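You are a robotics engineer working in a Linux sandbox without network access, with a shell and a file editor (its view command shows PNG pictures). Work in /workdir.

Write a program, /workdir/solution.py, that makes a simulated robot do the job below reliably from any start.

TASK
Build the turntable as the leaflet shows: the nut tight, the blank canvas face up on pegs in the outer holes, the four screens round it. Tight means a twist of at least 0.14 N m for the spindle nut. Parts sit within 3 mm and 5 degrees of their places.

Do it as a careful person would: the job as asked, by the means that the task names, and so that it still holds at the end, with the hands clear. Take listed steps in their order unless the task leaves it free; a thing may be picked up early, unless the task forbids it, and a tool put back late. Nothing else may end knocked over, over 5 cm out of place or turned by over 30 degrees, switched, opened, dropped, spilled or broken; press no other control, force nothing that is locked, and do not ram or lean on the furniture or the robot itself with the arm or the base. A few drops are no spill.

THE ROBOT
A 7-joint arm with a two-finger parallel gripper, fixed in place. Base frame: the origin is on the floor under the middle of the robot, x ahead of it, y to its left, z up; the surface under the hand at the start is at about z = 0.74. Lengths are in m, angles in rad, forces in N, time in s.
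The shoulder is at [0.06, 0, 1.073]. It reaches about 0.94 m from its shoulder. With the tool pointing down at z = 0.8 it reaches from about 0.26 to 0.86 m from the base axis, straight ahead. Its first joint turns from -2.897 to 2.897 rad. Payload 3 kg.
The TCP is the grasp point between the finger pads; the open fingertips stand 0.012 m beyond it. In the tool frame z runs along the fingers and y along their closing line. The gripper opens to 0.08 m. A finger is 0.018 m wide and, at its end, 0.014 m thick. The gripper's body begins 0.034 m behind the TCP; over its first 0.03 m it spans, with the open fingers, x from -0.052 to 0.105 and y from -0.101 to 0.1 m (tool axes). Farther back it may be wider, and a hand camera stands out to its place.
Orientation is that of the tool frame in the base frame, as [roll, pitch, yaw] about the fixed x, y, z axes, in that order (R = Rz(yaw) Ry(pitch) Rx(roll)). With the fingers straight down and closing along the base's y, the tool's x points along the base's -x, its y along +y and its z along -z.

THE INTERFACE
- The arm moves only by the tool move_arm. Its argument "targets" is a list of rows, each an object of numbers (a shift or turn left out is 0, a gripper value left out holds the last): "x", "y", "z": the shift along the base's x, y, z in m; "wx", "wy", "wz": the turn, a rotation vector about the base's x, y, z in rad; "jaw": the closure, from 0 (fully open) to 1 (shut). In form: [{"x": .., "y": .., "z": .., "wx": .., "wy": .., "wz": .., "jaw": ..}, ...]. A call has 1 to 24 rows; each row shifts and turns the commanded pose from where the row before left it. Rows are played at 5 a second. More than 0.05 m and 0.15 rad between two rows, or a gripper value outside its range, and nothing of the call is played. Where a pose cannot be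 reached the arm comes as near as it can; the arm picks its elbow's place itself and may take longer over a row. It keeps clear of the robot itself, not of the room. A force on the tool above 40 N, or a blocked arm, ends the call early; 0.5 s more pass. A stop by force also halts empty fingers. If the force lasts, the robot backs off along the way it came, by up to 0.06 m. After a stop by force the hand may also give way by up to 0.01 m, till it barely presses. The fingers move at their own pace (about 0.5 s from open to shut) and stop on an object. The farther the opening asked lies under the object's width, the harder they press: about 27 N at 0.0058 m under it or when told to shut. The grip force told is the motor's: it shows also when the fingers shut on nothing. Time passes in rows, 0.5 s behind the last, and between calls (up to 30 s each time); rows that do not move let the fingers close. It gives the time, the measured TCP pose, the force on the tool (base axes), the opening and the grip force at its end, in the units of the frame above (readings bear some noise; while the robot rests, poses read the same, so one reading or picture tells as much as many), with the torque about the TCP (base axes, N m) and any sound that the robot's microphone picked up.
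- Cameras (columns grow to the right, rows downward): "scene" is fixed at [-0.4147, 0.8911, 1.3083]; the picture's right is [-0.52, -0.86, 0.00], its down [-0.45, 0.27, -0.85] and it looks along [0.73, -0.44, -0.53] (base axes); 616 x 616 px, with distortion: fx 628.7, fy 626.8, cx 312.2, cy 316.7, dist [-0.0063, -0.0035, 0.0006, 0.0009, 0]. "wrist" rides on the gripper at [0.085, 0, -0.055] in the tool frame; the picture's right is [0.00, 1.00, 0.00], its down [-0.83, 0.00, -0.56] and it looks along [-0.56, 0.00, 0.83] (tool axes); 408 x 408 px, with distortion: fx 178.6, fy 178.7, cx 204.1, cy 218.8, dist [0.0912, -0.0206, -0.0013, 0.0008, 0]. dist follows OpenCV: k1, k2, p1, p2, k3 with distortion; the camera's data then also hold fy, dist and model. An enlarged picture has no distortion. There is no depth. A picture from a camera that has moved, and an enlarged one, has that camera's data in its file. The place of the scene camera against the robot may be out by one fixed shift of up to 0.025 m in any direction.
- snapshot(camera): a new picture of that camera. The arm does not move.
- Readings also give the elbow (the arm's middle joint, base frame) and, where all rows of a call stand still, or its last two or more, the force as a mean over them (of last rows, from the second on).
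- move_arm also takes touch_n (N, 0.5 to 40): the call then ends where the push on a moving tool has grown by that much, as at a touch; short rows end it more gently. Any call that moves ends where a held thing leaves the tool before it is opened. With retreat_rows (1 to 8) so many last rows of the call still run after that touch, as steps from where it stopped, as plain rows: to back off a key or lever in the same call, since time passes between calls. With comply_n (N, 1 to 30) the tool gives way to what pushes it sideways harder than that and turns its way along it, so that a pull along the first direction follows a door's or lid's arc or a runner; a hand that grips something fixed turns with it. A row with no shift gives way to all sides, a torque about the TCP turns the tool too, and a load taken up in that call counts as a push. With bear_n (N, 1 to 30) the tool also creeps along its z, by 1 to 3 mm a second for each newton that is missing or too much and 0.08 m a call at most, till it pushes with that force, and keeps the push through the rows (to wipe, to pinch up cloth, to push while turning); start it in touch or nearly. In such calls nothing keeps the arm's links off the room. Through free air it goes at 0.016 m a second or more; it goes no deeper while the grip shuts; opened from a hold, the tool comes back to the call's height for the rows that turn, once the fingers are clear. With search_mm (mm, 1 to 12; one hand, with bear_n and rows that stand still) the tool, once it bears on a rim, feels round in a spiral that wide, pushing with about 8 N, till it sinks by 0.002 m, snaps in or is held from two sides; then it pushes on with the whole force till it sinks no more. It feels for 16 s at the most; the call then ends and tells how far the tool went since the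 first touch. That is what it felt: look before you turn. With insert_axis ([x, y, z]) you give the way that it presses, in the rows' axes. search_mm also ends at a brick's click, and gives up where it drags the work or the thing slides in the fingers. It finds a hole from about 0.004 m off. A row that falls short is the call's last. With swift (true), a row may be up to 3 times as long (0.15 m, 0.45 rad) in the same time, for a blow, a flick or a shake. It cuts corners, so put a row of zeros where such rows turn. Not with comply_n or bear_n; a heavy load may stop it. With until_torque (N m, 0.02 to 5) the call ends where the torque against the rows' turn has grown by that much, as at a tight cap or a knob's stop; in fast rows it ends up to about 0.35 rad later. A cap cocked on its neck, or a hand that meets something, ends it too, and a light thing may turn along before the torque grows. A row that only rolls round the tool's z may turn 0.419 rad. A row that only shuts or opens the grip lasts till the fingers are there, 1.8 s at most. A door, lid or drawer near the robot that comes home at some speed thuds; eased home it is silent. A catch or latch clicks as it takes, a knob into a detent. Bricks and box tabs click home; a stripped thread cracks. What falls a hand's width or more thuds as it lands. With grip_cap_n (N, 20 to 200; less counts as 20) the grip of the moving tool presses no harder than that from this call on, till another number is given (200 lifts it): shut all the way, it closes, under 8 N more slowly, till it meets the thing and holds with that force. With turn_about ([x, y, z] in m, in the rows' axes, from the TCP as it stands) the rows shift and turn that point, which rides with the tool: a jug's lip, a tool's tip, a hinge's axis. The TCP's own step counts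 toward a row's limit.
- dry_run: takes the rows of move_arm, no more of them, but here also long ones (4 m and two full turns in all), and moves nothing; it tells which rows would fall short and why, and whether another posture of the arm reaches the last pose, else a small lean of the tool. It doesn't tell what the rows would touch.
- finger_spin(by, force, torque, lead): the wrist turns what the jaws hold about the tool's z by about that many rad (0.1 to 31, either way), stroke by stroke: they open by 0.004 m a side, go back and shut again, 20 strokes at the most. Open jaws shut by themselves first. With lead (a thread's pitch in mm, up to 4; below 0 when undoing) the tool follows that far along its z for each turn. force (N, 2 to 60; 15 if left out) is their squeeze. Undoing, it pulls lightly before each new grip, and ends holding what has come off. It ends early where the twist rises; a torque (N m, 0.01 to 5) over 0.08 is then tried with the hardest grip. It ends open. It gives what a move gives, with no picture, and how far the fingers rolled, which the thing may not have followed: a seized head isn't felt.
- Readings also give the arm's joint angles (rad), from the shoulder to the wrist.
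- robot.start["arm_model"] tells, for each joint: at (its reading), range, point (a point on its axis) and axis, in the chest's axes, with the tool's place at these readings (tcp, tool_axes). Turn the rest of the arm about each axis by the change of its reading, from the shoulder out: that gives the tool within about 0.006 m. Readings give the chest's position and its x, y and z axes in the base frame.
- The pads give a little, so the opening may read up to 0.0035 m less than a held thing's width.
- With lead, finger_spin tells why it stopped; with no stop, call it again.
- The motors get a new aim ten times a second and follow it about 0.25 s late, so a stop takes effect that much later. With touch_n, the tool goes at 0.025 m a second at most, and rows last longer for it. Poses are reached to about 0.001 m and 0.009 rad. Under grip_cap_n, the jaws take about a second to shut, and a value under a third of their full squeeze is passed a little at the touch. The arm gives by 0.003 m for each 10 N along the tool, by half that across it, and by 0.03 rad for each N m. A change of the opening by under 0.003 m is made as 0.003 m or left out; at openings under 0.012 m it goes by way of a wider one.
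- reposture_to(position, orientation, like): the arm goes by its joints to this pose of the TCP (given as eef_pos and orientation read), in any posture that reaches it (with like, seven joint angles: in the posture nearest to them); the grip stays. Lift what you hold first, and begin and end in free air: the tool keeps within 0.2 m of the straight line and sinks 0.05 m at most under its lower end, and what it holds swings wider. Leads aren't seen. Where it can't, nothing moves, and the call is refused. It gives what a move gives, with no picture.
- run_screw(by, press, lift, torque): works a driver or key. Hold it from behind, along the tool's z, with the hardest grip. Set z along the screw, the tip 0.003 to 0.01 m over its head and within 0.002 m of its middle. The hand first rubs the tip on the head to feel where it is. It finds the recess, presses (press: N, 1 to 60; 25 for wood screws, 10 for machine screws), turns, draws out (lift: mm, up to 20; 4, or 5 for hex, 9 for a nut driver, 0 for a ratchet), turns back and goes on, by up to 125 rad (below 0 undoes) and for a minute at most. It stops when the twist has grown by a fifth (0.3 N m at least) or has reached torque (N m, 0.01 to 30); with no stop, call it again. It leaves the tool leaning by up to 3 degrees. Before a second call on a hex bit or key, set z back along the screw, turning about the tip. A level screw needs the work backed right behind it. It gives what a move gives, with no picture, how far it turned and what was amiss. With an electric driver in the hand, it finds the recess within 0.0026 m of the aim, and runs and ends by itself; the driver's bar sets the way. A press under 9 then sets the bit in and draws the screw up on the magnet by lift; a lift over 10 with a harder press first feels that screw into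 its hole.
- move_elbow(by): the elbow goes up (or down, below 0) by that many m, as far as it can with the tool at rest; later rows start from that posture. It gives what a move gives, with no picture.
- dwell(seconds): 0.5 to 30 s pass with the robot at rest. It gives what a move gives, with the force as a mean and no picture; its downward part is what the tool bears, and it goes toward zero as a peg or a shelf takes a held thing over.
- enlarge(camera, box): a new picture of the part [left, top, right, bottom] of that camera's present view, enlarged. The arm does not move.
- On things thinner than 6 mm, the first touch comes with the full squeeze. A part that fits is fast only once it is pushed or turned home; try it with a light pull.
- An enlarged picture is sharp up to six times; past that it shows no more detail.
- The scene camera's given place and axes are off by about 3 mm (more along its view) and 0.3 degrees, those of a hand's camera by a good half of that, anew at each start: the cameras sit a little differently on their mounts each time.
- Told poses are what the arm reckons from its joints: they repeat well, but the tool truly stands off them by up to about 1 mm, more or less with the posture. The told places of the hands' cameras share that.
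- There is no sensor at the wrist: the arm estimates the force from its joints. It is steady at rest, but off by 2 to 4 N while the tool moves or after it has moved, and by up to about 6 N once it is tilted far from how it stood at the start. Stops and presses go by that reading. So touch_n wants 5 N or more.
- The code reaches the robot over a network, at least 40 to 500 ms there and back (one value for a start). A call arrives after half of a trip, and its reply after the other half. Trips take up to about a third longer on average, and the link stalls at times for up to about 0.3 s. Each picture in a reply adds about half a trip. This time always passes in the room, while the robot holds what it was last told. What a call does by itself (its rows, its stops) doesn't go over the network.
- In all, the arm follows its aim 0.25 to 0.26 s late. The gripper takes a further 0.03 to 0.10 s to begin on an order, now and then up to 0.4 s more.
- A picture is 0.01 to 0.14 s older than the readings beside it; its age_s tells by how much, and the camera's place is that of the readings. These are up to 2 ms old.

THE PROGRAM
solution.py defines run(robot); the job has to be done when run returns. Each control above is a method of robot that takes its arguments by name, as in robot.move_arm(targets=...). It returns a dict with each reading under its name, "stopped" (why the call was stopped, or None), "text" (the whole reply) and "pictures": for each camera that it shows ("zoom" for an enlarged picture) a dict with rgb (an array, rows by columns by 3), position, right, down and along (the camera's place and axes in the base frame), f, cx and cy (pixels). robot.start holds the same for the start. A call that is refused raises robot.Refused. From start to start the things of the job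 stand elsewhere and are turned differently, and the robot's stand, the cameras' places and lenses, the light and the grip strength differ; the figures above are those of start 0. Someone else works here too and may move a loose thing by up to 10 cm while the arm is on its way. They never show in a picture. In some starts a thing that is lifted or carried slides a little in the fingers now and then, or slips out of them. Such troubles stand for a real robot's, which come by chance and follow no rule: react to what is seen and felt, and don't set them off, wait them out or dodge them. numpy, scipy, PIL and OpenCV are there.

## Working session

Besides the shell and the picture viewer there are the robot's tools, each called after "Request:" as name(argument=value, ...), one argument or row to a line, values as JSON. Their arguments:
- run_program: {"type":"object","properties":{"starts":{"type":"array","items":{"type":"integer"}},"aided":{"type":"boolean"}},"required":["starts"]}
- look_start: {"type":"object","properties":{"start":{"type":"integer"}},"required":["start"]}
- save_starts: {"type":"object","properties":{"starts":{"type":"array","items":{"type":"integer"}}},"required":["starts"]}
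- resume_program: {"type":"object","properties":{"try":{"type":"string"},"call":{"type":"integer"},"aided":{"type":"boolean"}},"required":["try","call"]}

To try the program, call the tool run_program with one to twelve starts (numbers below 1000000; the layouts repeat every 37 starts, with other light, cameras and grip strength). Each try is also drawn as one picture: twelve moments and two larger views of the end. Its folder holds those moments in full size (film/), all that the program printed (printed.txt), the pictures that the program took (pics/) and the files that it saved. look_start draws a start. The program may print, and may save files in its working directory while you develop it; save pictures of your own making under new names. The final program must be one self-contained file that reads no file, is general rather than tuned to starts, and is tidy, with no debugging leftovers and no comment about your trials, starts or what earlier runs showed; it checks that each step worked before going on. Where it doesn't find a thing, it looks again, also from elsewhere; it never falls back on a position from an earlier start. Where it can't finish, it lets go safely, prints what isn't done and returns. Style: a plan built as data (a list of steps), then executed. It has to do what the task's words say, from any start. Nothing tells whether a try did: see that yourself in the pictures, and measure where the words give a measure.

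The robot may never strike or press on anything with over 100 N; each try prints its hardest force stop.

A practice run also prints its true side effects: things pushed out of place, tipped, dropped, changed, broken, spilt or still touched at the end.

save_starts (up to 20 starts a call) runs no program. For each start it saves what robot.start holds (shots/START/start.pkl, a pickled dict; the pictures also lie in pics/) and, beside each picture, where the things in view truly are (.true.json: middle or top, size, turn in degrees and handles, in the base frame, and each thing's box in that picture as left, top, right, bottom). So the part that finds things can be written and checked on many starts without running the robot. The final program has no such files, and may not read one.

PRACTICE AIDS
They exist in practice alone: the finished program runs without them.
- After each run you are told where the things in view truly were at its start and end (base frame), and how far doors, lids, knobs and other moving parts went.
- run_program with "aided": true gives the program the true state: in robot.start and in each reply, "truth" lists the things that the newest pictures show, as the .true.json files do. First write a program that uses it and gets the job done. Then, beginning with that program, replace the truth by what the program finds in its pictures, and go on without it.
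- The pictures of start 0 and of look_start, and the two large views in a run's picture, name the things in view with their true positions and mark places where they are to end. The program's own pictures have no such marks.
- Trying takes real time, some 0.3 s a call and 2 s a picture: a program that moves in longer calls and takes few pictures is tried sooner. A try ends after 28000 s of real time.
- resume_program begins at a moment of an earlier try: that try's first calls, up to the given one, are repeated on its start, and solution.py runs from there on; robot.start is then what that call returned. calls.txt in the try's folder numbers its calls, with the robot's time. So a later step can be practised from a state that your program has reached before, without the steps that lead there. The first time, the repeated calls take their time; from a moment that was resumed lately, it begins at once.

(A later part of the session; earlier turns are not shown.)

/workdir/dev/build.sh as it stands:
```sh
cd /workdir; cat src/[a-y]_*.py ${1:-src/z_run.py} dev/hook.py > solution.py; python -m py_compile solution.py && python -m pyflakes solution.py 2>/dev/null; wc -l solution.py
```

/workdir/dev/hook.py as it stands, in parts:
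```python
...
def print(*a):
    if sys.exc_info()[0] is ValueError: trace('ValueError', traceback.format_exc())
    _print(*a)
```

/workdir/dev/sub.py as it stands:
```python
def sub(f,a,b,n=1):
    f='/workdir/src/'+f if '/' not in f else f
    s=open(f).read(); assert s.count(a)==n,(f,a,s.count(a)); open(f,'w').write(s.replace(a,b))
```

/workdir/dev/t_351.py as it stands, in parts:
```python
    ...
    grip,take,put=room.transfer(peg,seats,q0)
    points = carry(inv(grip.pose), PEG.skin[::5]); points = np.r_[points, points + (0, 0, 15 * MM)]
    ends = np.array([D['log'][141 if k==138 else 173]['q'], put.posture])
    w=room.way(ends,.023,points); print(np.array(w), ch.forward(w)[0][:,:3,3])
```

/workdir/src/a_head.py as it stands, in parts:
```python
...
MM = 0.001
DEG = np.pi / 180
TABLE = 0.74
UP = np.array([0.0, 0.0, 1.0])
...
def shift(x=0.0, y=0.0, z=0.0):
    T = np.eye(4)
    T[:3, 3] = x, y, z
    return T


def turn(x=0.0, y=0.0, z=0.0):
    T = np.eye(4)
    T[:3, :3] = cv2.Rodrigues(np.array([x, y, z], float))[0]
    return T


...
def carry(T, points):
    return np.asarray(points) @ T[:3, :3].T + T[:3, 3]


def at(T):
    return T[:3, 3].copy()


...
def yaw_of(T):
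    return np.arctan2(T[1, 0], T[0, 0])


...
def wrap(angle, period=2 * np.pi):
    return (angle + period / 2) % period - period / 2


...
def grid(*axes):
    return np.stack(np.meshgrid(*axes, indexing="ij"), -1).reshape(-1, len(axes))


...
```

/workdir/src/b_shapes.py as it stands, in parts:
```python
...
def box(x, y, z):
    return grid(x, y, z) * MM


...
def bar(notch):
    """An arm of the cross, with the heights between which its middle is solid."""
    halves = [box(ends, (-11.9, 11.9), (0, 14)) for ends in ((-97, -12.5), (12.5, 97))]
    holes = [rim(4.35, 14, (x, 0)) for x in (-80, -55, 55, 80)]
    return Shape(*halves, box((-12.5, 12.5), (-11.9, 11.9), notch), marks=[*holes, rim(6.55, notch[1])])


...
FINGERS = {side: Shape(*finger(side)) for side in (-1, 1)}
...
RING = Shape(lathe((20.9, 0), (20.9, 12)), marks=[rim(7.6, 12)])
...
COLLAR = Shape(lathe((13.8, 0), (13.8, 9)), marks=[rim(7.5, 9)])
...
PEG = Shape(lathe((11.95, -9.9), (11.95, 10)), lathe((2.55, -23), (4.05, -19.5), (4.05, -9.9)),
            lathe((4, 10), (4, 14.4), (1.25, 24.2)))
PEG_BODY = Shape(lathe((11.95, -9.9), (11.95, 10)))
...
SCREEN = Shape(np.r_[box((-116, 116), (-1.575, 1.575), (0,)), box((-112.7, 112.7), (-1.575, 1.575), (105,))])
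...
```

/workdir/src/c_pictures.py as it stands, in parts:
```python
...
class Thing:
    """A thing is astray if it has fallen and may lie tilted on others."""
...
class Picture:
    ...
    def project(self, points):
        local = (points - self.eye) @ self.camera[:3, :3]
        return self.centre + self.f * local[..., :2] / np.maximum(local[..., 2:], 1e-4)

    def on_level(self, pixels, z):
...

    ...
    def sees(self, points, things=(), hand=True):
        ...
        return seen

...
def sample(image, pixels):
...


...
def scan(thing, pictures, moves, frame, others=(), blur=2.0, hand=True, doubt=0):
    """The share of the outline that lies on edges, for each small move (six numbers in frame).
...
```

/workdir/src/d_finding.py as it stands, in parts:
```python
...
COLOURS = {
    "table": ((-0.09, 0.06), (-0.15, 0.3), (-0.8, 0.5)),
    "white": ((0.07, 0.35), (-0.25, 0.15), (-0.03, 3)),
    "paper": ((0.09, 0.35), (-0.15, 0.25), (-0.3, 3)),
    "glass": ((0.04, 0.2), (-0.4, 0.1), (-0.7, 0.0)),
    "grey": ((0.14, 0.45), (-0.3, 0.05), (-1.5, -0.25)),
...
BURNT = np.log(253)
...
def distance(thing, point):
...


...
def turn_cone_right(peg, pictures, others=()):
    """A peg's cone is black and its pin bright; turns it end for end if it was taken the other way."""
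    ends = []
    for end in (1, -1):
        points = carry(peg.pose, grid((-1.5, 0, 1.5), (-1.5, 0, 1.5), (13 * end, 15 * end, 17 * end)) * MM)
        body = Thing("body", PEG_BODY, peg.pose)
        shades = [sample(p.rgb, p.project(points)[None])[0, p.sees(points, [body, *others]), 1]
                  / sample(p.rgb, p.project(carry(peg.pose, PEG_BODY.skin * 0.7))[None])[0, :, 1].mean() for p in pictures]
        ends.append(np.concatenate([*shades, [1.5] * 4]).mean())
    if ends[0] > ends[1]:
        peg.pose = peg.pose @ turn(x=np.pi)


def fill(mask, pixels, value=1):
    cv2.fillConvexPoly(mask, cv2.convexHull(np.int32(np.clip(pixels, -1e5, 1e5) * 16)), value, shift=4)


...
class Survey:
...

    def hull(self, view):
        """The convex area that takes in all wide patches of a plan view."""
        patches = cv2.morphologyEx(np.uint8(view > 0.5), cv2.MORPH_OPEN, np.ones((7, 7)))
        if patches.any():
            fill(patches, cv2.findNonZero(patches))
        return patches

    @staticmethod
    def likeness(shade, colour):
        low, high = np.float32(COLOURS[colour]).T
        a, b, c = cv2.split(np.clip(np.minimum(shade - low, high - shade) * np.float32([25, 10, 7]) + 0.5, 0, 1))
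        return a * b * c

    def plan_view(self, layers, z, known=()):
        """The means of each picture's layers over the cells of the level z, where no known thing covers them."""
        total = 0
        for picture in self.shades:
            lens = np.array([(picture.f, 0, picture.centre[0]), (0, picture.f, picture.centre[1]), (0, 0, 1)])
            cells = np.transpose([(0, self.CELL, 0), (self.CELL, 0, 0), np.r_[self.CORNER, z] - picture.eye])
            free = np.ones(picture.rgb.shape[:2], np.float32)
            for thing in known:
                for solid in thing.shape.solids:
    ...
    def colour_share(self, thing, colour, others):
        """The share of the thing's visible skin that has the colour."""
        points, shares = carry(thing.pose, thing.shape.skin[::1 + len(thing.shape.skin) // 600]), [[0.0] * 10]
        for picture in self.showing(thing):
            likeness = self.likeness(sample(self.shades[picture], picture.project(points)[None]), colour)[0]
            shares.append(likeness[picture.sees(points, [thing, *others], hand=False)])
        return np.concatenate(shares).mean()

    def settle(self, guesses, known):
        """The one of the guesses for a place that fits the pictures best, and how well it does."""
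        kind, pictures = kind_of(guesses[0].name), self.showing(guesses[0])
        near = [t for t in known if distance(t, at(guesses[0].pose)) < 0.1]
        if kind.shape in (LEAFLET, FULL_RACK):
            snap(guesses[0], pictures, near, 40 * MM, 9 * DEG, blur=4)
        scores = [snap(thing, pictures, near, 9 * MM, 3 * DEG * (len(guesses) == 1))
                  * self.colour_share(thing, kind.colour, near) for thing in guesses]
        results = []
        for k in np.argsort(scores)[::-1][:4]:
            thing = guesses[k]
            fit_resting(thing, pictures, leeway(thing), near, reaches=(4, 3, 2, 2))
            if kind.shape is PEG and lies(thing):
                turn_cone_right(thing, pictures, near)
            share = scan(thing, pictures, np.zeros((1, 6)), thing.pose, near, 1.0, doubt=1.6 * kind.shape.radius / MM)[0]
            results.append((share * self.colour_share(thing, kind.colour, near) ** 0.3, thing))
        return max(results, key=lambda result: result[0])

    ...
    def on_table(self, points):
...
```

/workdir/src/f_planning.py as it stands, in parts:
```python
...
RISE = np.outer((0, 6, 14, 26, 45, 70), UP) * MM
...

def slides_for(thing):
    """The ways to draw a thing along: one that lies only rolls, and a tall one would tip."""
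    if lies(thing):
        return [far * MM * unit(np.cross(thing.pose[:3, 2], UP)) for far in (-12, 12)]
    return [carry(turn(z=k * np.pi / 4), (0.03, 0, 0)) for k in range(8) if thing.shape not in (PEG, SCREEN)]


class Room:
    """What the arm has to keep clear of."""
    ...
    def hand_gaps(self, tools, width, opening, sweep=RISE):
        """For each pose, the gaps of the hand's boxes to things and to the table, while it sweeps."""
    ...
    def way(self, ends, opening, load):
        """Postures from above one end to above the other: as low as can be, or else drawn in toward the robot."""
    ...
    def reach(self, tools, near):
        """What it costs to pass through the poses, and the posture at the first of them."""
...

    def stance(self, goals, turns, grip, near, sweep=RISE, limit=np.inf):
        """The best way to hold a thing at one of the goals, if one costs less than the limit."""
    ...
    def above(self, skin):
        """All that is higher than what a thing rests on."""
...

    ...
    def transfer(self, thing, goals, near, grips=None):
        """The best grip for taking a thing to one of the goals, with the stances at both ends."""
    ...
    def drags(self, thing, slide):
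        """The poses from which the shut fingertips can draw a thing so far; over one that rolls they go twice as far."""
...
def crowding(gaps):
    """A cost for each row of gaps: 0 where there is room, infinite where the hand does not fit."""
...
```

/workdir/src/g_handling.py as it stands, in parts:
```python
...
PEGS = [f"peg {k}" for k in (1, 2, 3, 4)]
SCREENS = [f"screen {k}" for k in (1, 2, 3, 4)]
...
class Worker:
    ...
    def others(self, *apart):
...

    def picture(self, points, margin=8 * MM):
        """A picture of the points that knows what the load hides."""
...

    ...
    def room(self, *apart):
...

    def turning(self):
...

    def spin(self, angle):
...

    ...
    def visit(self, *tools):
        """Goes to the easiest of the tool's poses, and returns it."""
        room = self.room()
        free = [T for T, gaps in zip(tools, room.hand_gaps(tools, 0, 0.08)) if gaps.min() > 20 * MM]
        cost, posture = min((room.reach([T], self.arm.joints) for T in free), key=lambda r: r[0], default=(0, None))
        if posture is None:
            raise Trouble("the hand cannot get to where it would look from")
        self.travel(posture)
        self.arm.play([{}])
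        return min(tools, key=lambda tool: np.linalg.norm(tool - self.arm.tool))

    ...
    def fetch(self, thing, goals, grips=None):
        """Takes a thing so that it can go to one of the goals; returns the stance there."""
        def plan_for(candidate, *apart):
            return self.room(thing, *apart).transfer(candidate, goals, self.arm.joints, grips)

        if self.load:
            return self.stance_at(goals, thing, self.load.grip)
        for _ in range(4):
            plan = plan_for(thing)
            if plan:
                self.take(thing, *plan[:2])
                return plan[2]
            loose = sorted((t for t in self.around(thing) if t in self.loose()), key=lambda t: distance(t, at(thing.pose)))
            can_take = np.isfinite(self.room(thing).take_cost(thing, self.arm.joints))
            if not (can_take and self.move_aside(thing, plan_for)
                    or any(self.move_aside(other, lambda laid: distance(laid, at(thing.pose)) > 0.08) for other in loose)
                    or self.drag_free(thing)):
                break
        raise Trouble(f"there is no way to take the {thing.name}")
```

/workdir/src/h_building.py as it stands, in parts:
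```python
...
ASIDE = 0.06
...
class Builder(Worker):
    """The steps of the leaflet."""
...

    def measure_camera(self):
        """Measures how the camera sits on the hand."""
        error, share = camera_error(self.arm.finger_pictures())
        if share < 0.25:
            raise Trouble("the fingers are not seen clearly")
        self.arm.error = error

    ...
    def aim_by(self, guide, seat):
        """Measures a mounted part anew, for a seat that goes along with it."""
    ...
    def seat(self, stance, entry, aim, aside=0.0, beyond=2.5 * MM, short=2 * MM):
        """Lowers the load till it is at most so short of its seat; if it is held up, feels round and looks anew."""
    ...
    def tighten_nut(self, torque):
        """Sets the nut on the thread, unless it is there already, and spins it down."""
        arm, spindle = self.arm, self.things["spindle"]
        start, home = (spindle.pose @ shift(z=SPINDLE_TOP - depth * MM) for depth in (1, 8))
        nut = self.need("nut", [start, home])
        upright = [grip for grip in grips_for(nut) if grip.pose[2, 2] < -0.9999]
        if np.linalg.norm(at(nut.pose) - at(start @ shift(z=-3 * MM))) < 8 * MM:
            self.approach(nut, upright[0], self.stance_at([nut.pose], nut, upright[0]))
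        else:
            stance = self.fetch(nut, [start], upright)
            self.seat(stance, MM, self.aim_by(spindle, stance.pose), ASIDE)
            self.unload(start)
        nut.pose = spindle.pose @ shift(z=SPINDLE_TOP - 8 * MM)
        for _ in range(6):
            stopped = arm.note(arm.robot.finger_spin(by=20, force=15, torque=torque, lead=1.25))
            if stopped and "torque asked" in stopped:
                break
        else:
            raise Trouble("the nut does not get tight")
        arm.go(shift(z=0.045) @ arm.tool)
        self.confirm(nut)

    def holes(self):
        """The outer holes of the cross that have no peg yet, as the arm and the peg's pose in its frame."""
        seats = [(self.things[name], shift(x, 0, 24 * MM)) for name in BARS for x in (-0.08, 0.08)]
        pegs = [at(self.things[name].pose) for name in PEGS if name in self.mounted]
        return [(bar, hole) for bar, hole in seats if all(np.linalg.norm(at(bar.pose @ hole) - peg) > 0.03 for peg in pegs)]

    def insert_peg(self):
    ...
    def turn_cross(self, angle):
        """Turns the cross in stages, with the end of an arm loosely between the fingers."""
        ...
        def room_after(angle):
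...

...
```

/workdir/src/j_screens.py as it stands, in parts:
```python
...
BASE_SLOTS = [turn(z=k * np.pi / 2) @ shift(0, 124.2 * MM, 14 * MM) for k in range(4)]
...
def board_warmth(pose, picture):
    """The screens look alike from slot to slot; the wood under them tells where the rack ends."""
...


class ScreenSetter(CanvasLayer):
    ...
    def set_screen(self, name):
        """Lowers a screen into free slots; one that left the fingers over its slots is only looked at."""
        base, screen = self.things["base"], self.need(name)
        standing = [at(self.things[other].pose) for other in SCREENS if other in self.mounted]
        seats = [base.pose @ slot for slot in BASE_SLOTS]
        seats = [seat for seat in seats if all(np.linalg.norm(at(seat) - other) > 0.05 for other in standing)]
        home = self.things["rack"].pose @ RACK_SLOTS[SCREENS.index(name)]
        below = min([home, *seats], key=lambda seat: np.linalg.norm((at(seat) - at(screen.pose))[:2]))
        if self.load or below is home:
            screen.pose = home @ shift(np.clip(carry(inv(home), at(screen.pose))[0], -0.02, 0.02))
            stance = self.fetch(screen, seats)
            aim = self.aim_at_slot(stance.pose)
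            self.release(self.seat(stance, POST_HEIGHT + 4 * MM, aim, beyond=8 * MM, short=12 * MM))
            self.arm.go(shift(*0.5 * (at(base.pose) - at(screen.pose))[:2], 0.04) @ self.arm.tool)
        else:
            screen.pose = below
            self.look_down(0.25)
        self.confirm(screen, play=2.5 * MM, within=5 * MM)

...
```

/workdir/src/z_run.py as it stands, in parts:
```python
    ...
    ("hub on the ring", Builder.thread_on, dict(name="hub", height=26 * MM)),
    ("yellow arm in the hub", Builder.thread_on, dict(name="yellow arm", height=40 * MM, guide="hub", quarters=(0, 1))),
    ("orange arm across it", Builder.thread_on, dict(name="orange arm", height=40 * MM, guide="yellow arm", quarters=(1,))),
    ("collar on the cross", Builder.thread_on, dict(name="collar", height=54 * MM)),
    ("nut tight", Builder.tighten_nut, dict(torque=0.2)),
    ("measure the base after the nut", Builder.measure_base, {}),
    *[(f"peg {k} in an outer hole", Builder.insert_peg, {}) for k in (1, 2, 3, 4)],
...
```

```bash
cd /workdir && PYTHONPATH=dev python - <<'EOF'
from sub import sub
sub('h_building.py', "self.seat(stance, MM, self.aim_by(spindle, stance.pose), ASIDE)", "self.seat(stance, MM, self.aim_by(spindle, stance.pose), ASIDE, short=4 * MM)")
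EOF
cat src/c_pictures.py; cat src/[a-y]_*.py src/z_run.py > /tmp/final.py; awk 'length>120' /tmp/final.py | wc -l;  awk 'length>125{print FILENAME": "FNR": "length}' src/*.py
cat > dev/unused.py <<'EOF'
import ast,re,collections
src=open('/tmp/final.py').read(); t=ast.parse(src)
uses=collections.Counter()
for n in ast.walk(t):
    if isinstance(n,ast.Name) and isinstance(n.ctx,ast.Load): uses[n.id]+=1
    if isinstance(n,ast.Attribute) and isinstance(n.ctx,ast.Load): uses[n.attr]+=1
for n in ast.walk(t):
    if isinstance(n,(ast.FunctionDef,ast.ClassDef)) and not uses[n.name] and not n.name.startswith('__'): print('unused def',n.name)
    if isinstance(n,ast.Attribute) and isinstance(n.ctx,ast.Store) and not uses[n.attr]: print('unused attr',n.attr)
    if isinstance(n,ast.FunctionDef):
        loads={m.id for m in ast.walk(n) if isinstance(m,ast.Name) and isinstance(m.ctx,ast.Load)}
        for m in ast.walk(n):
            if isinstance(m,ast.Name) and isinstance(m.ctx,ast.Store) and m.id not in loads and m.id!='_': print('unused local',n.name,m.id)
        for a in n.args.args:
            if a.arg not in loads and a.arg!='self': print('unused arg',n.name,a.arg)
for n in t.body:
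    if isinstance(n,ast.Assign):
        for m in ast.walk(n):
            if isinstance(m,ast.Name) and isinstance(m.ctx,ast.Store) and not uses[m.id]: print('unused const',m.id)
EOF
python dev/unused.py
```

```text
# ---------------------------------------------------------------- pictures and fits

@dataclass(eq=False)
class Thing:
    """A thing is astray if it has fallen and may lie tilted on others."""
    name: str
    shape: Shape
    pose: np.ndarray
    astray: bool = False


def camera_pose(data):
    return from_axes(data["right"], data["down"], data["along"], data["position"])


class Picture:
    """An undistorted wrist picture with the tool's pose and the camera's mounting error."""

    def __init__(self, data, tool, mount, opening, error):
        self.rgb = np.float32(data["rgb"])
        self.f, self.centre = data["f"], np.array([data["cx"], data["cy"]]) - 0.5
        self.tool, self.mount, self.opening = tool, mount, opening
        self.correct(error)
        self.held, self._tensors = [], {}

    def correct(self, error):
        self.camera = self.tool @ error @ self.mount
        self.eye = at(self.camera)

    def hand(self):
        fingers = [Thing("finger", shape, self.tool @ shift(y=side * self.opening / 2)) for side, shape in FINGERS.items()]
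        return [Thing("palm", PALM, self.tool), *fingers]

    def project(self, points):
        local = (points - self.eye) @ self.camera[:3, :3]
        return self.centre + self.f * local[..., :2] / np.maximum(local[..., 2:], 1e-4)

    def on_level(self, pixels, z):
        rays = np.c_[(pixels - self.centre) / self.f, np.ones(len(pixels))] @ self.camera[:3, :3].T
        return self.eye + rays * ((z - self.eye[2]) / np.minimum(rays[:, 2:], -1e-3))

    def holds(self, pixels, margin=2):
        return ((pixels >= margin) & (pixels <= len(self.rgb) - 1 - margin)).all(-1)

    def sees(self, points, things=(), hand=True):
        seen = self.holds(self.project(points))
        for thing in [*self.hand() * hand, *self.held, *things]:
            back, left = inv(thing.pose), np.flatnonzero(seen)
            seen[left] = ~thing.shape.hides(carry(back, points[left]), carry(back, self.eye))
        return seen

    def motion(self, points, frame):
        """Pixels moved by the points for a small shift and turn along the axes of frame."""
        axes = frame[:3, :3].T
        ways = np.concatenate([np.broadcast_to(axes, (len(points), 3, 3)),
                               np.cross(axes, (points - at(frame))[:, None])], 1)
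        return (self.project(points[:, None] + 1e-5 * ways) - self.project(points)[:, None]) / 1e-5

    def tensor(self, blur):
        """Edge strength by direction (cosine and sine of twice its angle), 1 for a clear edge."""
        if blur not in self._tensors:
            smooth = cv2.GaussianBlur(self.rgb, (0, 0), 1.0)
            gx, gy = (cv2.Sobel(smooth, -1, *d, scale=1 / 8) for d in ((1, 0), (0, 1)))
            parts = np.dstack([(gx * gx - gy * gy).sum(2), 2 * (gx * gy).sum(2), (gx * gx + gy * gy).sum(2)])
            floor = 8 * np.percentile(parts[..., 2], 40) + 1.0
            local = cv2.GaussianBlur(parts[..., 2], (0, 0), 1.5)
            strength = parts[..., :2] / (0.6 * parts[..., 2] + 0.4 * local + floor)[..., None]
            self._tensors[blur] = cv2.GaussianBlur(strength, (0, 0), blur) * max(1, blur / 1.6)
        return self._tensors[blur]

    def level_tensor(self):
        """The same for the directions that the edges would have on a level plane."""
        strength = self.tensor(1.0) @ np.complex64([1, 1j])
        across, (x, y) = np.sqrt(strength), np.float32((np.arange(len(self.rgb))[:, None] - self.centre) / self.f).T
        normals = np.dstack([across.real, across.imag, -across.real * x - across.imag * y[:, None]])
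        doubled = (normals @ np.complex64(self.camera[0, :3] + 1j * self.camera[1, :3])) ** 2
        doubled *= np.abs(strength) / (np.abs(doubled) + 1e-9)
        return np.dstack([doubled.real, doubled.imag])


def sample(image, pixels):
    pixels = np.float32(pixels)
    return cv2.remap(image, pixels[..., 0], pixels[..., 1], cv2.INTER_LINEAR, borderMode=cv2.BORDER_REPLICATE)


def outline(thing, picture, others=(), spacing=4, hand=True):
    """The visible edge points of a thing, and the edges' normals in the picture."""
    shape = thing.shape
    to_eye = unit(carry(inv(thing.pose), picture.eye) - shape.points)
    front_a, front_b = ((to_eye * faces).sum(1) > np.sin(DEG) for faces in (shape.faces_a, shape.faces_b))
    index = np.flatnonzero((front_a != front_b) | (front_a & shape.sharp))
    points = carry(thing.pose, shape.points[index])
    pixels = picture.project(points)
    along = unit(picture.project(carry(thing.pose, shape.points[index] + 1e-4 * shape.runs[index])) - pixels)
    keep = np.flatnonzero(picture.holds(pixels))
    keep = keep[picture.sees(points[keep], [thing, *others], hand)]
    cells = np.c_[pixels[keep] // spacing, np.abs(along[keep, 0]) > 0.7]
    keep = keep[np.unique(cells, axis=0, return_index=True)[1]]
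    return points[keep], along[keep, ::-1] * (1, -1)


def edge_offsets(picture, points, normals, reach):
    """How far along its normal the nearest clear edge lies from each point, and its weight."""
    steps = np.arange(-reach - 2, reach + 2.1, 0.5)
    lines = picture.project(points)[:, None] + steps[:, None] * normals[:, None]
    aside = (normals[:, ::-1] * (1, -1))[:, None]
    profile = sum(sample(picture.rgb, lines + k * aside) for k in (-1.5, -0.5, 0.5, 1.5)) / 4
    profile = cv2.GaussianBlur(profile, (9, 1), 1.4)
    slope = np.linalg.norm(profile[:, 2:] - profile[:, :-2], axis=2)
    steps, before, middle, after = steps[2:-2], slope[:, :-2], slope[:, 1:-1], slope[:, 2:]
    clear = middle ** 2 / (middle ** 2 + (2.5 * np.percentile(slope, 30) + 1) ** 2)
    merit = (middle >= before) * (middle > after) * clear * middle ** 0.5 * np.exp(-(steps / reach) ** 2)
    best = np.arange(len(points)), merit.argmax(1)
    bend = np.minimum(before[best] - 2 * middle[best] + after[best], -1e-6)
    offsets = steps[best[1]] + 0.25 * np.clip((before[best] - after[best]) / bend, -2, 2)
    return offsets, clear[best] ** 2 * (merit[best] > 0)


def measure(thing, picture, frame, reach, others=(), hand=True):
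    """Equations that tie a small move of the thing to the edges near its outline."""
    points, normals = outline(thing, picture, others, hand=hand)
    if not len(points):
        return []
    rows = (picture.motion(points, frame) * normals[:, None]).sum(2)
    return [(rows, *edge_offsets(picture, points, normals, reach))]


def scan(thing, pictures, moves, frame, others=(), blur=2.0, hand=True, doubt=0):
    """The share of the outline that lies on edges, for each small move (six numbers in frame).

    As many points as doubt tells count as missed, so that a short outline counts for little.
    """
    total, count = np.zeros(len(moves)), doubt
    for picture in pictures:
        points, normals = outline(thing, picture, others, 4 + 2 * blur, hand)
        if len(points):
            pixels = picture.project(points) + np.tensordot(moves, picture.motion(points, frame), (1, 1))
            doubled = np.c_[normals[:, 0] ** 2 - normals[:, 1] ** 2, 2 * normals[:, 0] * normals[:, 1]]
            total += ((sample(picture.tensor(blur), pixels) * doubled).sum(2) * picture.holds(pixels, 0)).sum(1)
            count += len(points)
    return total / max(count, 1)


def solve(rows, offsets, weights, spread, strayed, tolerance):
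    """A robust least-squares step, held back by the expected spread of each unknown."""
    step = np.zeros(len(spread))
    for scale in (2.0, 1.4, 1.0, 1.0):
        agree = weights / (1 + ((offsets - rows @ step) / (scale * tolerance)) ** 2) ** 2
        scaled = rows * spread
        normal = scaled.T @ (scaled * agree[:, None]) / 4 + np.eye(len(spread))
        step = spread * np.linalg.solve(normal, scaled.T @ (agree * offsets) / 4 - strayed / spread)
    return step


def fit(thing, pictures, spread, others=(), axes=None, reaches=(6, 4, 3, 2, 2)):
    """Moves the thing onto its edges in the pictures; returns the share of them that agree.

    spread tells how far it may be off along and about the axes (those of the base by default).
    """
    spread, strayed, share = np.maximum(spread, 1e-7), np.zeros(6), 0.0
    for reach in reaches:
        frame = moved_to(np.eye(4) if axes is None else axes, at(thing.pose))
        found = sum((measure(thing, picture, frame, reach, others) for picture in pictures), [])
        if not found:
            return 0.0
        rows, offsets, weights = map(np.concatenate, zip(*found))
        step = solve(rows, offsets, weights, spread, strayed, reach / 2)
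        strayed += step
        thing.pose = frame @ twist(step) @ inv(frame) @ thing.pose
        share = np.mean(weights * (np.abs(offsets - rows @ step) < 1.5))
    return share


def camera_error(pictures):
    """The camera's mounting error in the tool's frame, from pictures of the fingers."""
    for picture in pictures:
        picture.correct(np.eye(4))
    frame, spread = shift(z=3 * MM), np.r_[[2 * MM] * 3, [0.002] * 3]
    moves = np.c_[grid(*[np.arange(-6, 6.1, 0.6) * MM] * 3), np.zeros((21 ** 3, 3))]
    scores = sum(scan(finger, [p], moves, p.tool, blur=3, hand=False) for p in pictures for finger in p.hand()[1:])
    strayed, steps = np.zeros(6), moves[scores.argmax()]
    hand = np.eye(4)
    for reach in (8, 6, 4, 3, 2, 2):
        strayed += steps
        hand = frame @ twist(steps) @ inv(frame) @ hand
        found = []
        for picture in pictures:
            picture.correct(inv(hand))
            for finger in picture.hand()[1:]:
                found += measure(finger, picture, picture.tool @ frame, reach, hand=False)
        rows, offsets, weights = map(np.concatenate, zip(*found))
        steps = solve(rows, offsets, weights, spread, strayed, reach / 2)
    return inv(hand), np.mean(weights * (np.abs(offsets) < 1.5))
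31
src/d_finding.py: 223: 131
src/d_finding.py: 280: 126
src/f_planning.py: 70: 127
src/f_planning.py: 118: 126
src/f_planning.py: 179: 126
src/g_handling.py: 193: 126
src/h_building.py: 92: 126
src/h_building.py: 169: 128
src/h_building.py: 215: 131
unused def run
unused def on_level
unused local visit cost
```

```bash
cd /workdir && awk 'length>120{print FILENAME": "FNR":"$0}' src/*.py
```

```text
src/c_pictures.py: 33:        fingers = [Thing("finger", shape, self.tool @ shift(y=side * self.opening / 2)) for side, shape in FINGERS.items()]
src/d_finding.py: 186:                  / sample(p.rgb, p.project(carry(peg.pose, PEG_BODY.skin * 0.7))[None])[0, :, 1].mean() for p in pictures]
src/d_finding.py: 223:        green, burnt = self.plan_view(lambda p: (self.likeness(self.shades[p], "table"), np.log(p.rgb[..., 1] + 3) > BURNT), TABLE)
src/d_finding.py: 250:            total += cv2.warpPerspective(cv2.blur(cv2.merge([free, *[layer * free for layer in layers(picture)]]), (3, 3)),
src/d_finding.py: 269:        view, *edges = self.plan_view(lambda p: (self.likeness(self.shades[p], kind.colour), *cv2.split(p.level_tensor())),
src/d_finding.py: 280:            np.add.at(lines, tuple(np.int32(points[:, :2] / self.CELL + half + 0.5).T), (runs @ (1j, -1, 0)) ** 2 / len(runs))
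src/d_finding.py: 326:            share = scan(thing, pictures, np.zeros((1, 6)), thing.pose, near, 1.0, doubt=1.6 * kind.shape.radius / MM)[0]
src/d_finding.py: 338:            return merit * (max(0.9 - 1.5 * np.linalg.norm((at(thing.pose) - left_at)[:2]), 0.45) if thing.astray else 1)
src/e_arm.py: 193:            pictures += [self.picture(carry(self.tool, (0, side * (opening / 2 + 0.006), 0.002)), 0.02) for side in (-1, 1)]
src/f_planning.py: 70:    grips = [Grip(pose, width, width + room * MM, cost + extra) for pose, cost in poses for room, extra in ((12, 0), (6, 1.2))]
src/f_planning.py: 106:            near = self.cloud[self.tree.query_ball_point(carry(tool, (0.02, 0, -0.06)), 0.16)] if lowest.min() > 0 else []
src/f_planning.py: 118:        line = np.stack([*[tools[:, :3, 3] - back * tools[:, :3, 2] for back in (0.14, 0.22)], points[:, 5], points[:, 3]], 1)
src/f_planning.py: 124:        postures = np.concatenate([np.linspace(a, b, 4 + int(np.abs(b - a).max() * 12)) for a, b in itertools.pairwise(way)])
src/f_planning.py: 178:        slides = [np.zeros(3)] + [carry(turn(z=a * DEG), (far * MM, 0, 0)) for far in (5, 10, 15) for a in range(0, 360, 30)]
src/f_planning.py: 179:        gaps = np.array([above.query(skin + slide + RISE[:, None], distance_upper_bound=6 * MM)[0].min() for slide in slides])
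src/f_planning.py: 201:        """The poses from which the shut fingertips can draw a thing so far; over one that rolls they go twice as far."""
src/g_handling.py: 99:        raised, *across = self.room().way(np.array([arm.joints, posture]), arm.width, np.r_[points, points + 15 * MM * UP])
src/g_handling.py: 191:            scores = sum(scan(part, [picture], moves, axle, parts, 3) for part in parts if part.shape not in (RING, COLLAR))
src/g_handling.py: 193:                results.append((scores.max() * (0.87 - 0.02 * abs(angle) if angle else 1), angle + moves[scores.argmax(), 5]))
src/g_handling.py: 365:        slides = [slide for slide in slides_for(thing) if self.survey.on_table(skin + slide) and room.drags(thing, slide)]
src/g_handling.py: 388:            loose = sorted((t for t in self.around(thing) if t in self.loose()), key=lambda t: distance(t, at(thing.pose)))
src/g_handling.py: 391:                    or any(self.move_aside(other, lambda laid: distance(laid, at(thing.pose)) > 0.08) for other in loose)
src/h_building.py: 47:        pictures = [self.arm.picture(carry(base.pose, post) + 0.03 * UP, 0.045) for post in grid(*[(-0.12, 0.12)] * 2, (0,))]
src/h_building.py: 92:        return share > 0.38 and np.hypot(*off[:2]) < within and abs(off[2]) < 2.4 * MM and np.linalg.norm(off[3:]) < 4.5 * DEG
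src/h_building.py: 148:        return [(bar, hole) for bar, hole in seats if all(np.linalg.norm(at(bar.pose @ hole) - peg) > 0.03 for peg in pegs)]
src/h_building.py: 169:        return wrap(yaw_of(base) - yaw_of(self.things["yellow arm" if "yellow arm" in self.mounted else "hub"].pose), np.pi / 2)
src/h_building.py: 202:            turned = [replace(t, pose=self.spin(angle * (t.name in self.turning())) @ t.pose) for t in self.others(thing)]
src/h_building.py: 215:                self.turn_cross(max(angles, key=lambda angle: len(room_after(angle).drags(thing, slide)) ** 0.25 - abs(angle) / 4))
src/i_canvas.py: 52:        crowded = crowding(np.min([room.hand_gaps([tool], opening, opening, RISE[:1])[0] for tool, opening in way], axis=0))
src/j_screens.py: 24:        rack.pose = max((rack.pose @ shift(y=y * MM) for y in (-32, 0, 32)), key=lambda pose: board_warmth(pose, picture))
src/z_run.py: 10:    ("orange arm across it", Builder.thread_on, dict(name="orange arm", height=40 * MM, guide="yellow arm", quarters=(1,))),
```

```bash
cd /workdir && rm -rf /tmp/src_bak8 && cp -r src /tmp/src_bak8 && PYTHONPATH=dev python - <<'EOF'
from sub import sub
c='c_pictures.py'
sub(c, '''        fingers = [Thing("finger", shape, self.tool @ shift(y=side * self.opening / 2)) for side, shape in FINGERS.items()]
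''','''        fingers = [Thing("finger", FINGERS[side], self.tool @ shift(y=side * self.opening / 2)) for side in FINGERS]
''')
sub(c, '''    def on_level(self, pixels, z):
        rays = np.c_[(pixels - self.centre) / self.f, np.ones(len(pixels))] @ self.camera[:3, :3].T
        return self.eye + rays * ((z - self.eye[2]) / np.minimum(rays[:, 2:], -1e-3))

''','')
d='d_finding.py'
sub(d, '''    ends = []
    for end in (1, -1):
        points = carry(peg.pose, grid((-1.5, 0, 1.5), (-1.5, 0, 1.5), (13 * end, 15 * end, 17 * end)) * MM)
        body = Thing("body", PEG_BODY, peg.pose)
        shades = [sample(p.rgb, p.project(points)[None])[0, p.sees(points, [body, *others]), 1]
                  / sample(p.rgb, p.project(carry(peg.pose, PEG_BODY.skin * 0.7))[None])[0, :, 1].mean() for p in pictures]
        ends.append(np.concatenate([*shades, [1.5] * 4]).mean())
''','''    def light(picture, points):
        return sample(picture.rgb, picture.project(points)[None])[0, :, 1]

    ends, body, core = [], Thing("body", PEG_BODY, peg.pose), carry(peg.pose, PEG_BODY.skin * 0.7)
    for end in (1, -1):
        tip = carry(peg.pose, grid((-1.5, 0, 1.5), (-1.5, 0, 1.5), (13 * end, 15 * end, 17 * end)) * MM)
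        shades = [light(p, tip)[p.sees(tip, [body, *others])] / light(p, core).mean() for p in pictures]
        ends.append(np.concatenate([*shades, [1.5] * 4]).mean())
''')
sub(d, '''        green, burnt = self.plan_view(lambda p: (self.likeness(self.shades[p], "table"), np.log(p.rgb[..., 1] + 3) > BURNT), TABLE)
''','''        green, burnt = self.plan_view(
            lambda p: (likeness(self.shades[p], "table"), np.log(p.rgb[..., 1] + 3) > BURNT), TABLE)
''')
sub(d, '''    @staticmethod
    def likeness(shade, colour):
        low, high = np.float32(COLOURS[colour]).T
        a, b, c = cv2.split(np.clip(np.minimum(shade - low, high - shade) * np.float32([25, 10, 7]) + 0.5, 0, 1))
        return a * b * c

''','')
sub(d, '''def fill(mask, pixels, value=1):
''','''def likeness(shade, colour):
    low, high = np.float32(COLOURS[colour]).T
    a, b, c = cv2.split(np.clip(np.minimum(shade - low, high - shade) * np.float32([25, 10, 7]) + 0.5, 0, 1))
    return a * b * c


def fill(mask, pixels, value=1):
''')
sub(d, '''            total += cv2.warpPerspective(cv2.blur(cv2.merge([free, *[layer * free for layer in layers(picture)]]), (3, 3)),
                                         lens @ picture.camera[:3, :3].T @ cells, self.SIZE[::-1],
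''','''            stack = cv2.blur(cv2.merge([free, *[layer * free for layer in layers(picture)]]), (3, 3))
            total += cv2.warpPerspective(stack, lens @ picture.camera[:3, :3].T @ cells, self.SIZE[::-1],
''')
sub(d, '''self.plan_view(lambda p: (self.likeness(self.shades[p], kind.colour), *cv2''','''self.plan_view(lambda p: (likeness(self.shades[p], kind.colour), *cv2''')
sub(d, '''            np.add.at(lines, tuple(np.int32(points[:, :2] / self.CELL + half + 0.5).T), (runs @ (1j, -1, 0)) ** 2 / len(runs))
''','''            cells = tuple(np.int32(points[:, :2] / self.CELL + half + 0.5).T)
            np.add.at(lines, cells, (runs @ (1j, -1, 0)) ** 2 / len(runs))
''')
sub(d, '''            likeness = self.likeness(sample(self.shades[picture], picture.project(points)[None]), colour)[0]
            shares.append(likeness[picture.sees(points, [thing, *others], hand=False)])
''','''            alike = likeness(sample(self.shades[picture], picture.project(points)[None]), colour)[0]
            shares.append(alike[picture.sees(points, [thing, *others], hand=False)])
''')
sub(d, '''        results = []
        for k in np.argsort(scores)[::-1][:4]:''','''        results, doubt = [], 1.6 * kind.shape.radius / MM
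        for k in np.argsort(scores)[::-1][:4]:''')
sub(d, "doubt=1.6 * kind.shape.radius / MM)[0]", "doubt=doubt)[0]")
sub(d, '''            return merit * (max(0.9 - 1.5 * np.linalg.norm((at(thing.pose) - left_at)[:2]), 0.45) if thing.astray else 1)
''','''            if thing.astray:
                merit *= max(0.9 - 1.5 * np.linalg.norm((at(thing.pose) - left_at)[:2]), 0.45)
            return merit
''')
sub('e_arm.py','''            pictures += [self.picture(carry(self.tool, (0, side * (opening / 2 + 0.006), 0.002)), 0.02) for side in (-1, 1)]
''','''            tips = [(0, side * (opening / 2 + 6 * MM), 2 * MM) for side in (-1, 1)]
            pictures += [self.picture(carry(self.tool, tip), 0.02) for tip in tips]
''')
f='f_planning.py'
sub(f,'''cost + extra) for pose, cost in poses for room''','''cost + extra)
             for pose, cost in poses for room''')
sub(f,'''            near = self.cloud[self.tree.query_ball_point(carry(tool, (0.02, 0, -0.06)), 0.16)] if lowest.min() > 0 else []
            local = np.float32(carry(inv(tool), (np.reshape(near, (-1, 1, 3)) - sweep).reshape(-1, 3)))
''','''            near = self.tree.query_ball_point(carry(tool, (0.02, 0, -0.06)), 0.16) if lowest.min() > 0 else []
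            local = np.float32(carry(inv(tool), (self.cloud[near, None] - sweep).reshape(-1, 3)))
''')
sub(f,'''        line = np.stack([*[tools[:, :3, 3] - back * tools[:, :3, 2] for back in (0.14, 0.22)], points[:, 5], points[:, 3]], 1)
''','''        wrist = [tools[:, :3, 3] - back * tools[:, :3, 2] for back in (0.14, 0.22)]
        line = np.stack([*wrist, points[:, 5], points[:, 3]], 1)
''')
sub(f,'''        postures = np.concatenate([np.linspace(a, b, 4 + int(np.abs(b - a).max() * 12)) for a, b in itertools.pairwise(way)])
''','''        postures = np.concatenate([np.linspace(a, b, 4 + int(np.abs(b - a).max() * 12)) for a, b in zip(way, way[1:])])
''')
sub(f,'''        slides = [np.zeros(3)] + [carry(turn(z=a * DEG), (far * MM, 0, 0)) for far in (5, 10, 15) for a in range(0, 360, 30)]
        gaps = np.array([above.query(skin + slide + RISE[:, None], distance_upper_bound=6 * MM)[0].min() for slide in slides])
''','''        slides = [np.zeros(3), *[slide for far in (5, 10, 15) for slide in spokes(far * MM, 12)]]
        gaps = np.array([above.query(skin + slide + RISE[:, None], distance_upper_bound=6 * MM)[0].min()
                         for slide in slides])
''')
sub(f,'''def slides_for(thing):''','''def spokes(length, count):
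    return [carry(turn(z=k * 2 * np.pi / count), (length, 0, 0)) for k in range(count)]


def slides_for(thing):''')
sub(f,'''    return [carry(turn(z=k * np.pi / 4), (0.03, 0, 0)) for k in range(8) if thing.shape not in (PEG, SCREEN)]
''','''    return [] if thing.shape in (PEG, SCREEN) else spokes(0.03, 8)
''')
sub(f,'''"""The poses from which the shut fingertips can draw a thing so far; over one that rolls they go twice as far."""''','''"""The poses from which the shut fingertips can draw a thing so far; if it rolls, they go twice as far."""''')
g='g_handling.py'
sub(g,'''        raised, *across = self.room().way(np.array([arm.joints, posture]), arm.width, np.r_[points, points + 15 * MM * UP])
''','''        points = np.r_[points, points + (0, 0, 15 * MM)]
        raised, *across = self.room().way(np.array([arm.joints, posture]), arm.width, points)
''')
sub(g,'''            scores = sum(scan(part, [picture], moves, axle, parts, 3) for part in parts if part.shape not in (RING, COLLAR))
            if np.any(scores):
                results.append((scores.max() * (0.87 - 0.02 * abs(angle) if angle else 1), angle + moves[scores.argmax(), 5]))
''','''            scores = sum(scan(t, [picture], moves, axle, parts, 3) for t in parts if t.shape not in (RING, COLLAR))
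            if np.any(scores):
                likelihood = 0.87 - 0.02 * abs(angle) if angle else 1
                results.append((scores.max() * likelihood, angle + moves[scores.argmax(), 5]))
''')
sub(g,'''        slides = [slide for slide in slides_for(thing) if self.survey.on_table(skin + slide) and room.drags(thing, slide)]
''','''        slides = [s for s in slides_for(thing) if self.survey.on_table(skin + s) and room.drags(thing, s)]
''')
sub(g,'''        def plan_for(candidate, *apart):
            return self.room(thing, *apart).transfer(candidate, goals, self.arm.joints, grips)
''','''        def plan_for(candidate):
            return self.room(thing).transfer(candidate, goals, self.arm.joints, grips)

        def gap_to(other):
            return distance(other, at(thing.pose))
''')
sub(g,'''key=lambda t: distance(t, at(thing.pose)))
            can_take''','''key=gap_to)
            can_take''')
sub(g,'''lambda laid: distance(laid, at(thing.pose)) > 0.08)''','''lambda laid: gap_to(laid) > 0.08)''')
sub(g,'''        cost, posture = min((room.reach([T]''','''        _, posture = min((room.reach([T]''')
sub(g,'''        """Takes a thing so that it can go to one of the goals; returns the stance there."""''','''        """Takes a thing so that it can go to one of the goals; returns the stance there.

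        Where no grip serves, it is laid elsewhere first, or a neighbour is, or it is drawn along the table.
        """''')
h='h_building.py'
sub(h,'''        pictures = [self.arm.picture(carry(base.pose, post) + 0.03 * UP, 0.045) for post in grid(*[(-0.12, 0.12)] * 2, (0,))]
''','''        pictures = [self.arm.picture(point, 0.045) for point in carry(base.pose, box((-120, 120), (-120, 120), (30,)))]
''')
sub(h,'''        return share > 0.38 and np.hypot(*off[:2]) < within and abs(off[2]) < 2.4 * MM and np.linalg.norm(off[3:]) < 4.5 * DEG
''','''        in_place = np.hypot(*off[:2]) < within and abs(off[2]) < 2.4 * MM and np.linalg.norm(off[3:]) < 4.5 * DEG
        return share > 0.38 and in_place
''')
sub(h,'''        pegs = [at(self.things[name].pose) for name in PEGS if name in self.mounted]
        return [(bar, hole) for bar, hole in seats if all(np.linalg.norm(at(bar.pose @ hole) - peg) > 0.03 for peg in pegs)]
''','''        return [(bar, hole) for bar, hole in seats if self.vacant(bar.pose @ hole, PEGS)]
''')
sub(h,'''    def measure_camera(self):''','''    def vacant(self, seat, names):
        taken = [at(self.things[name].pose) for name in names if name in self.mounted]
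        return all(np.linalg.norm(at(seat) - point) > 0.04 for point in taken)

    def measure_camera(self):''')
sub('j_screens.py','''        standing = [at(self.things[other].pose) for other in SCREENS if other in self.mounted]
        seats = [base.pose @ slot for slot in BASE_SLOTS]
        seats = [seat for seat in seats if all(np.linalg.norm(at(seat) - other) > 0.05 for other in standing)]
''','''        seats = [base.pose @ slot for slot in BASE_SLOTS if self.vacant(base.pose @ slot, SCREENS)]
''')
sub(h,'''        return wrap(yaw_of(base) - yaw_of(self.things["yellow arm" if "yellow arm" in self.mounted else "hub"].pose), np.pi / 2)
''','''        pointer = self.things["yellow arm" if "yellow arm" in self.mounted else "hub"]
        return wrap(yaw_of(base) - yaw_of(pointer.pose), np.pi / 2)
''')
sub(h,'''            turned = [replace(t, pose=self.spin(angle * (t.name in self.turning())) @ t.pose) for t in self.others(thing)]
            return Room(self.arm.chain, turned)
''','''            return Room(self.arm.chain, [replace(t, pose=self.spin(angle) @ t.pose) if t.name in self.turning() else t
                                         for t in self.others(thing)])
''')
sub(h,'''                self.turn_cross(max(angles, key=lambda angle: len(room_after(angle).drags(thing, slide)) ** 0.25 - abs(angle) / 4))
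''','''                ease = [len(room_after(angle).drags(thing, slide)) ** 0.25 - abs(angle) / 4 for angle in angles]
                self.turn_cross(angles[np.argmax(ease)])
''')
sub('i_canvas.py','''        crowded = crowding(np.min([room.hand_gaps([tool], opening, opening, RISE[:1])[0] for tool, opening in way], axis=0))
''','''        gaps = [room.hand_gaps([tool], opening, opening, RISE[:1])[0] for tool, opening in way]
        crowded = crowding(np.min(gaps, axis=0))
''')
sub('j_screens.py','''        rack.pose = max((rack.pose @ shift(y=y * MM) for y in (-32, 0, 32)), key=lambda pose: board_warmth(pose, picture))
''','''        rack.pose = max((rack.pose @ shift(y=y * MM) for y in (-32, 0, 32)), key=lambda T: board_warmth(T, picture))
''')
sub('z_run.py','''    ("yellow arm in the hub", Builder.thread_on, dict(name="yellow arm", height=40 * MM, guide="hub", quarters=(0, 1))),
    ("orange arm across it", Builder.thread_on, dict(name="orange arm", height=40 * MM, guide="yellow arm", quarters=(1,))),
''','''    ("yellow arm in the hub", Builder.thread_on,
     dict(name="yellow arm", height=40 * MM, guide="hub", quarters=(0, 1))),
    ("orange arm across it", Builder.thread_on,
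     dict(name="orange arm", height=40 * MM, guide="yellow arm", quarters=(1,))),
''')
EOF
awk 'length>120{print FILENAME": "FNR":"$0}' src/*.py; cat src/[a-y]_*.py src/z_run.py > /tmp/final.py; python dev/unused.py; grep -n "self.likeness" src/*.py dev/*.py | head; python - <<'EOF'
import numpy as np
c=np.zeros((5,3)); print(c[[],None].shape, c[[1,2],None].shape)
EOF
```

```text
unused def run
(0, 1, 3) (2, 1, 3)
```

```bash
cd /workdir && sh dev/build.sh
```

```text
2236 solution.py
```

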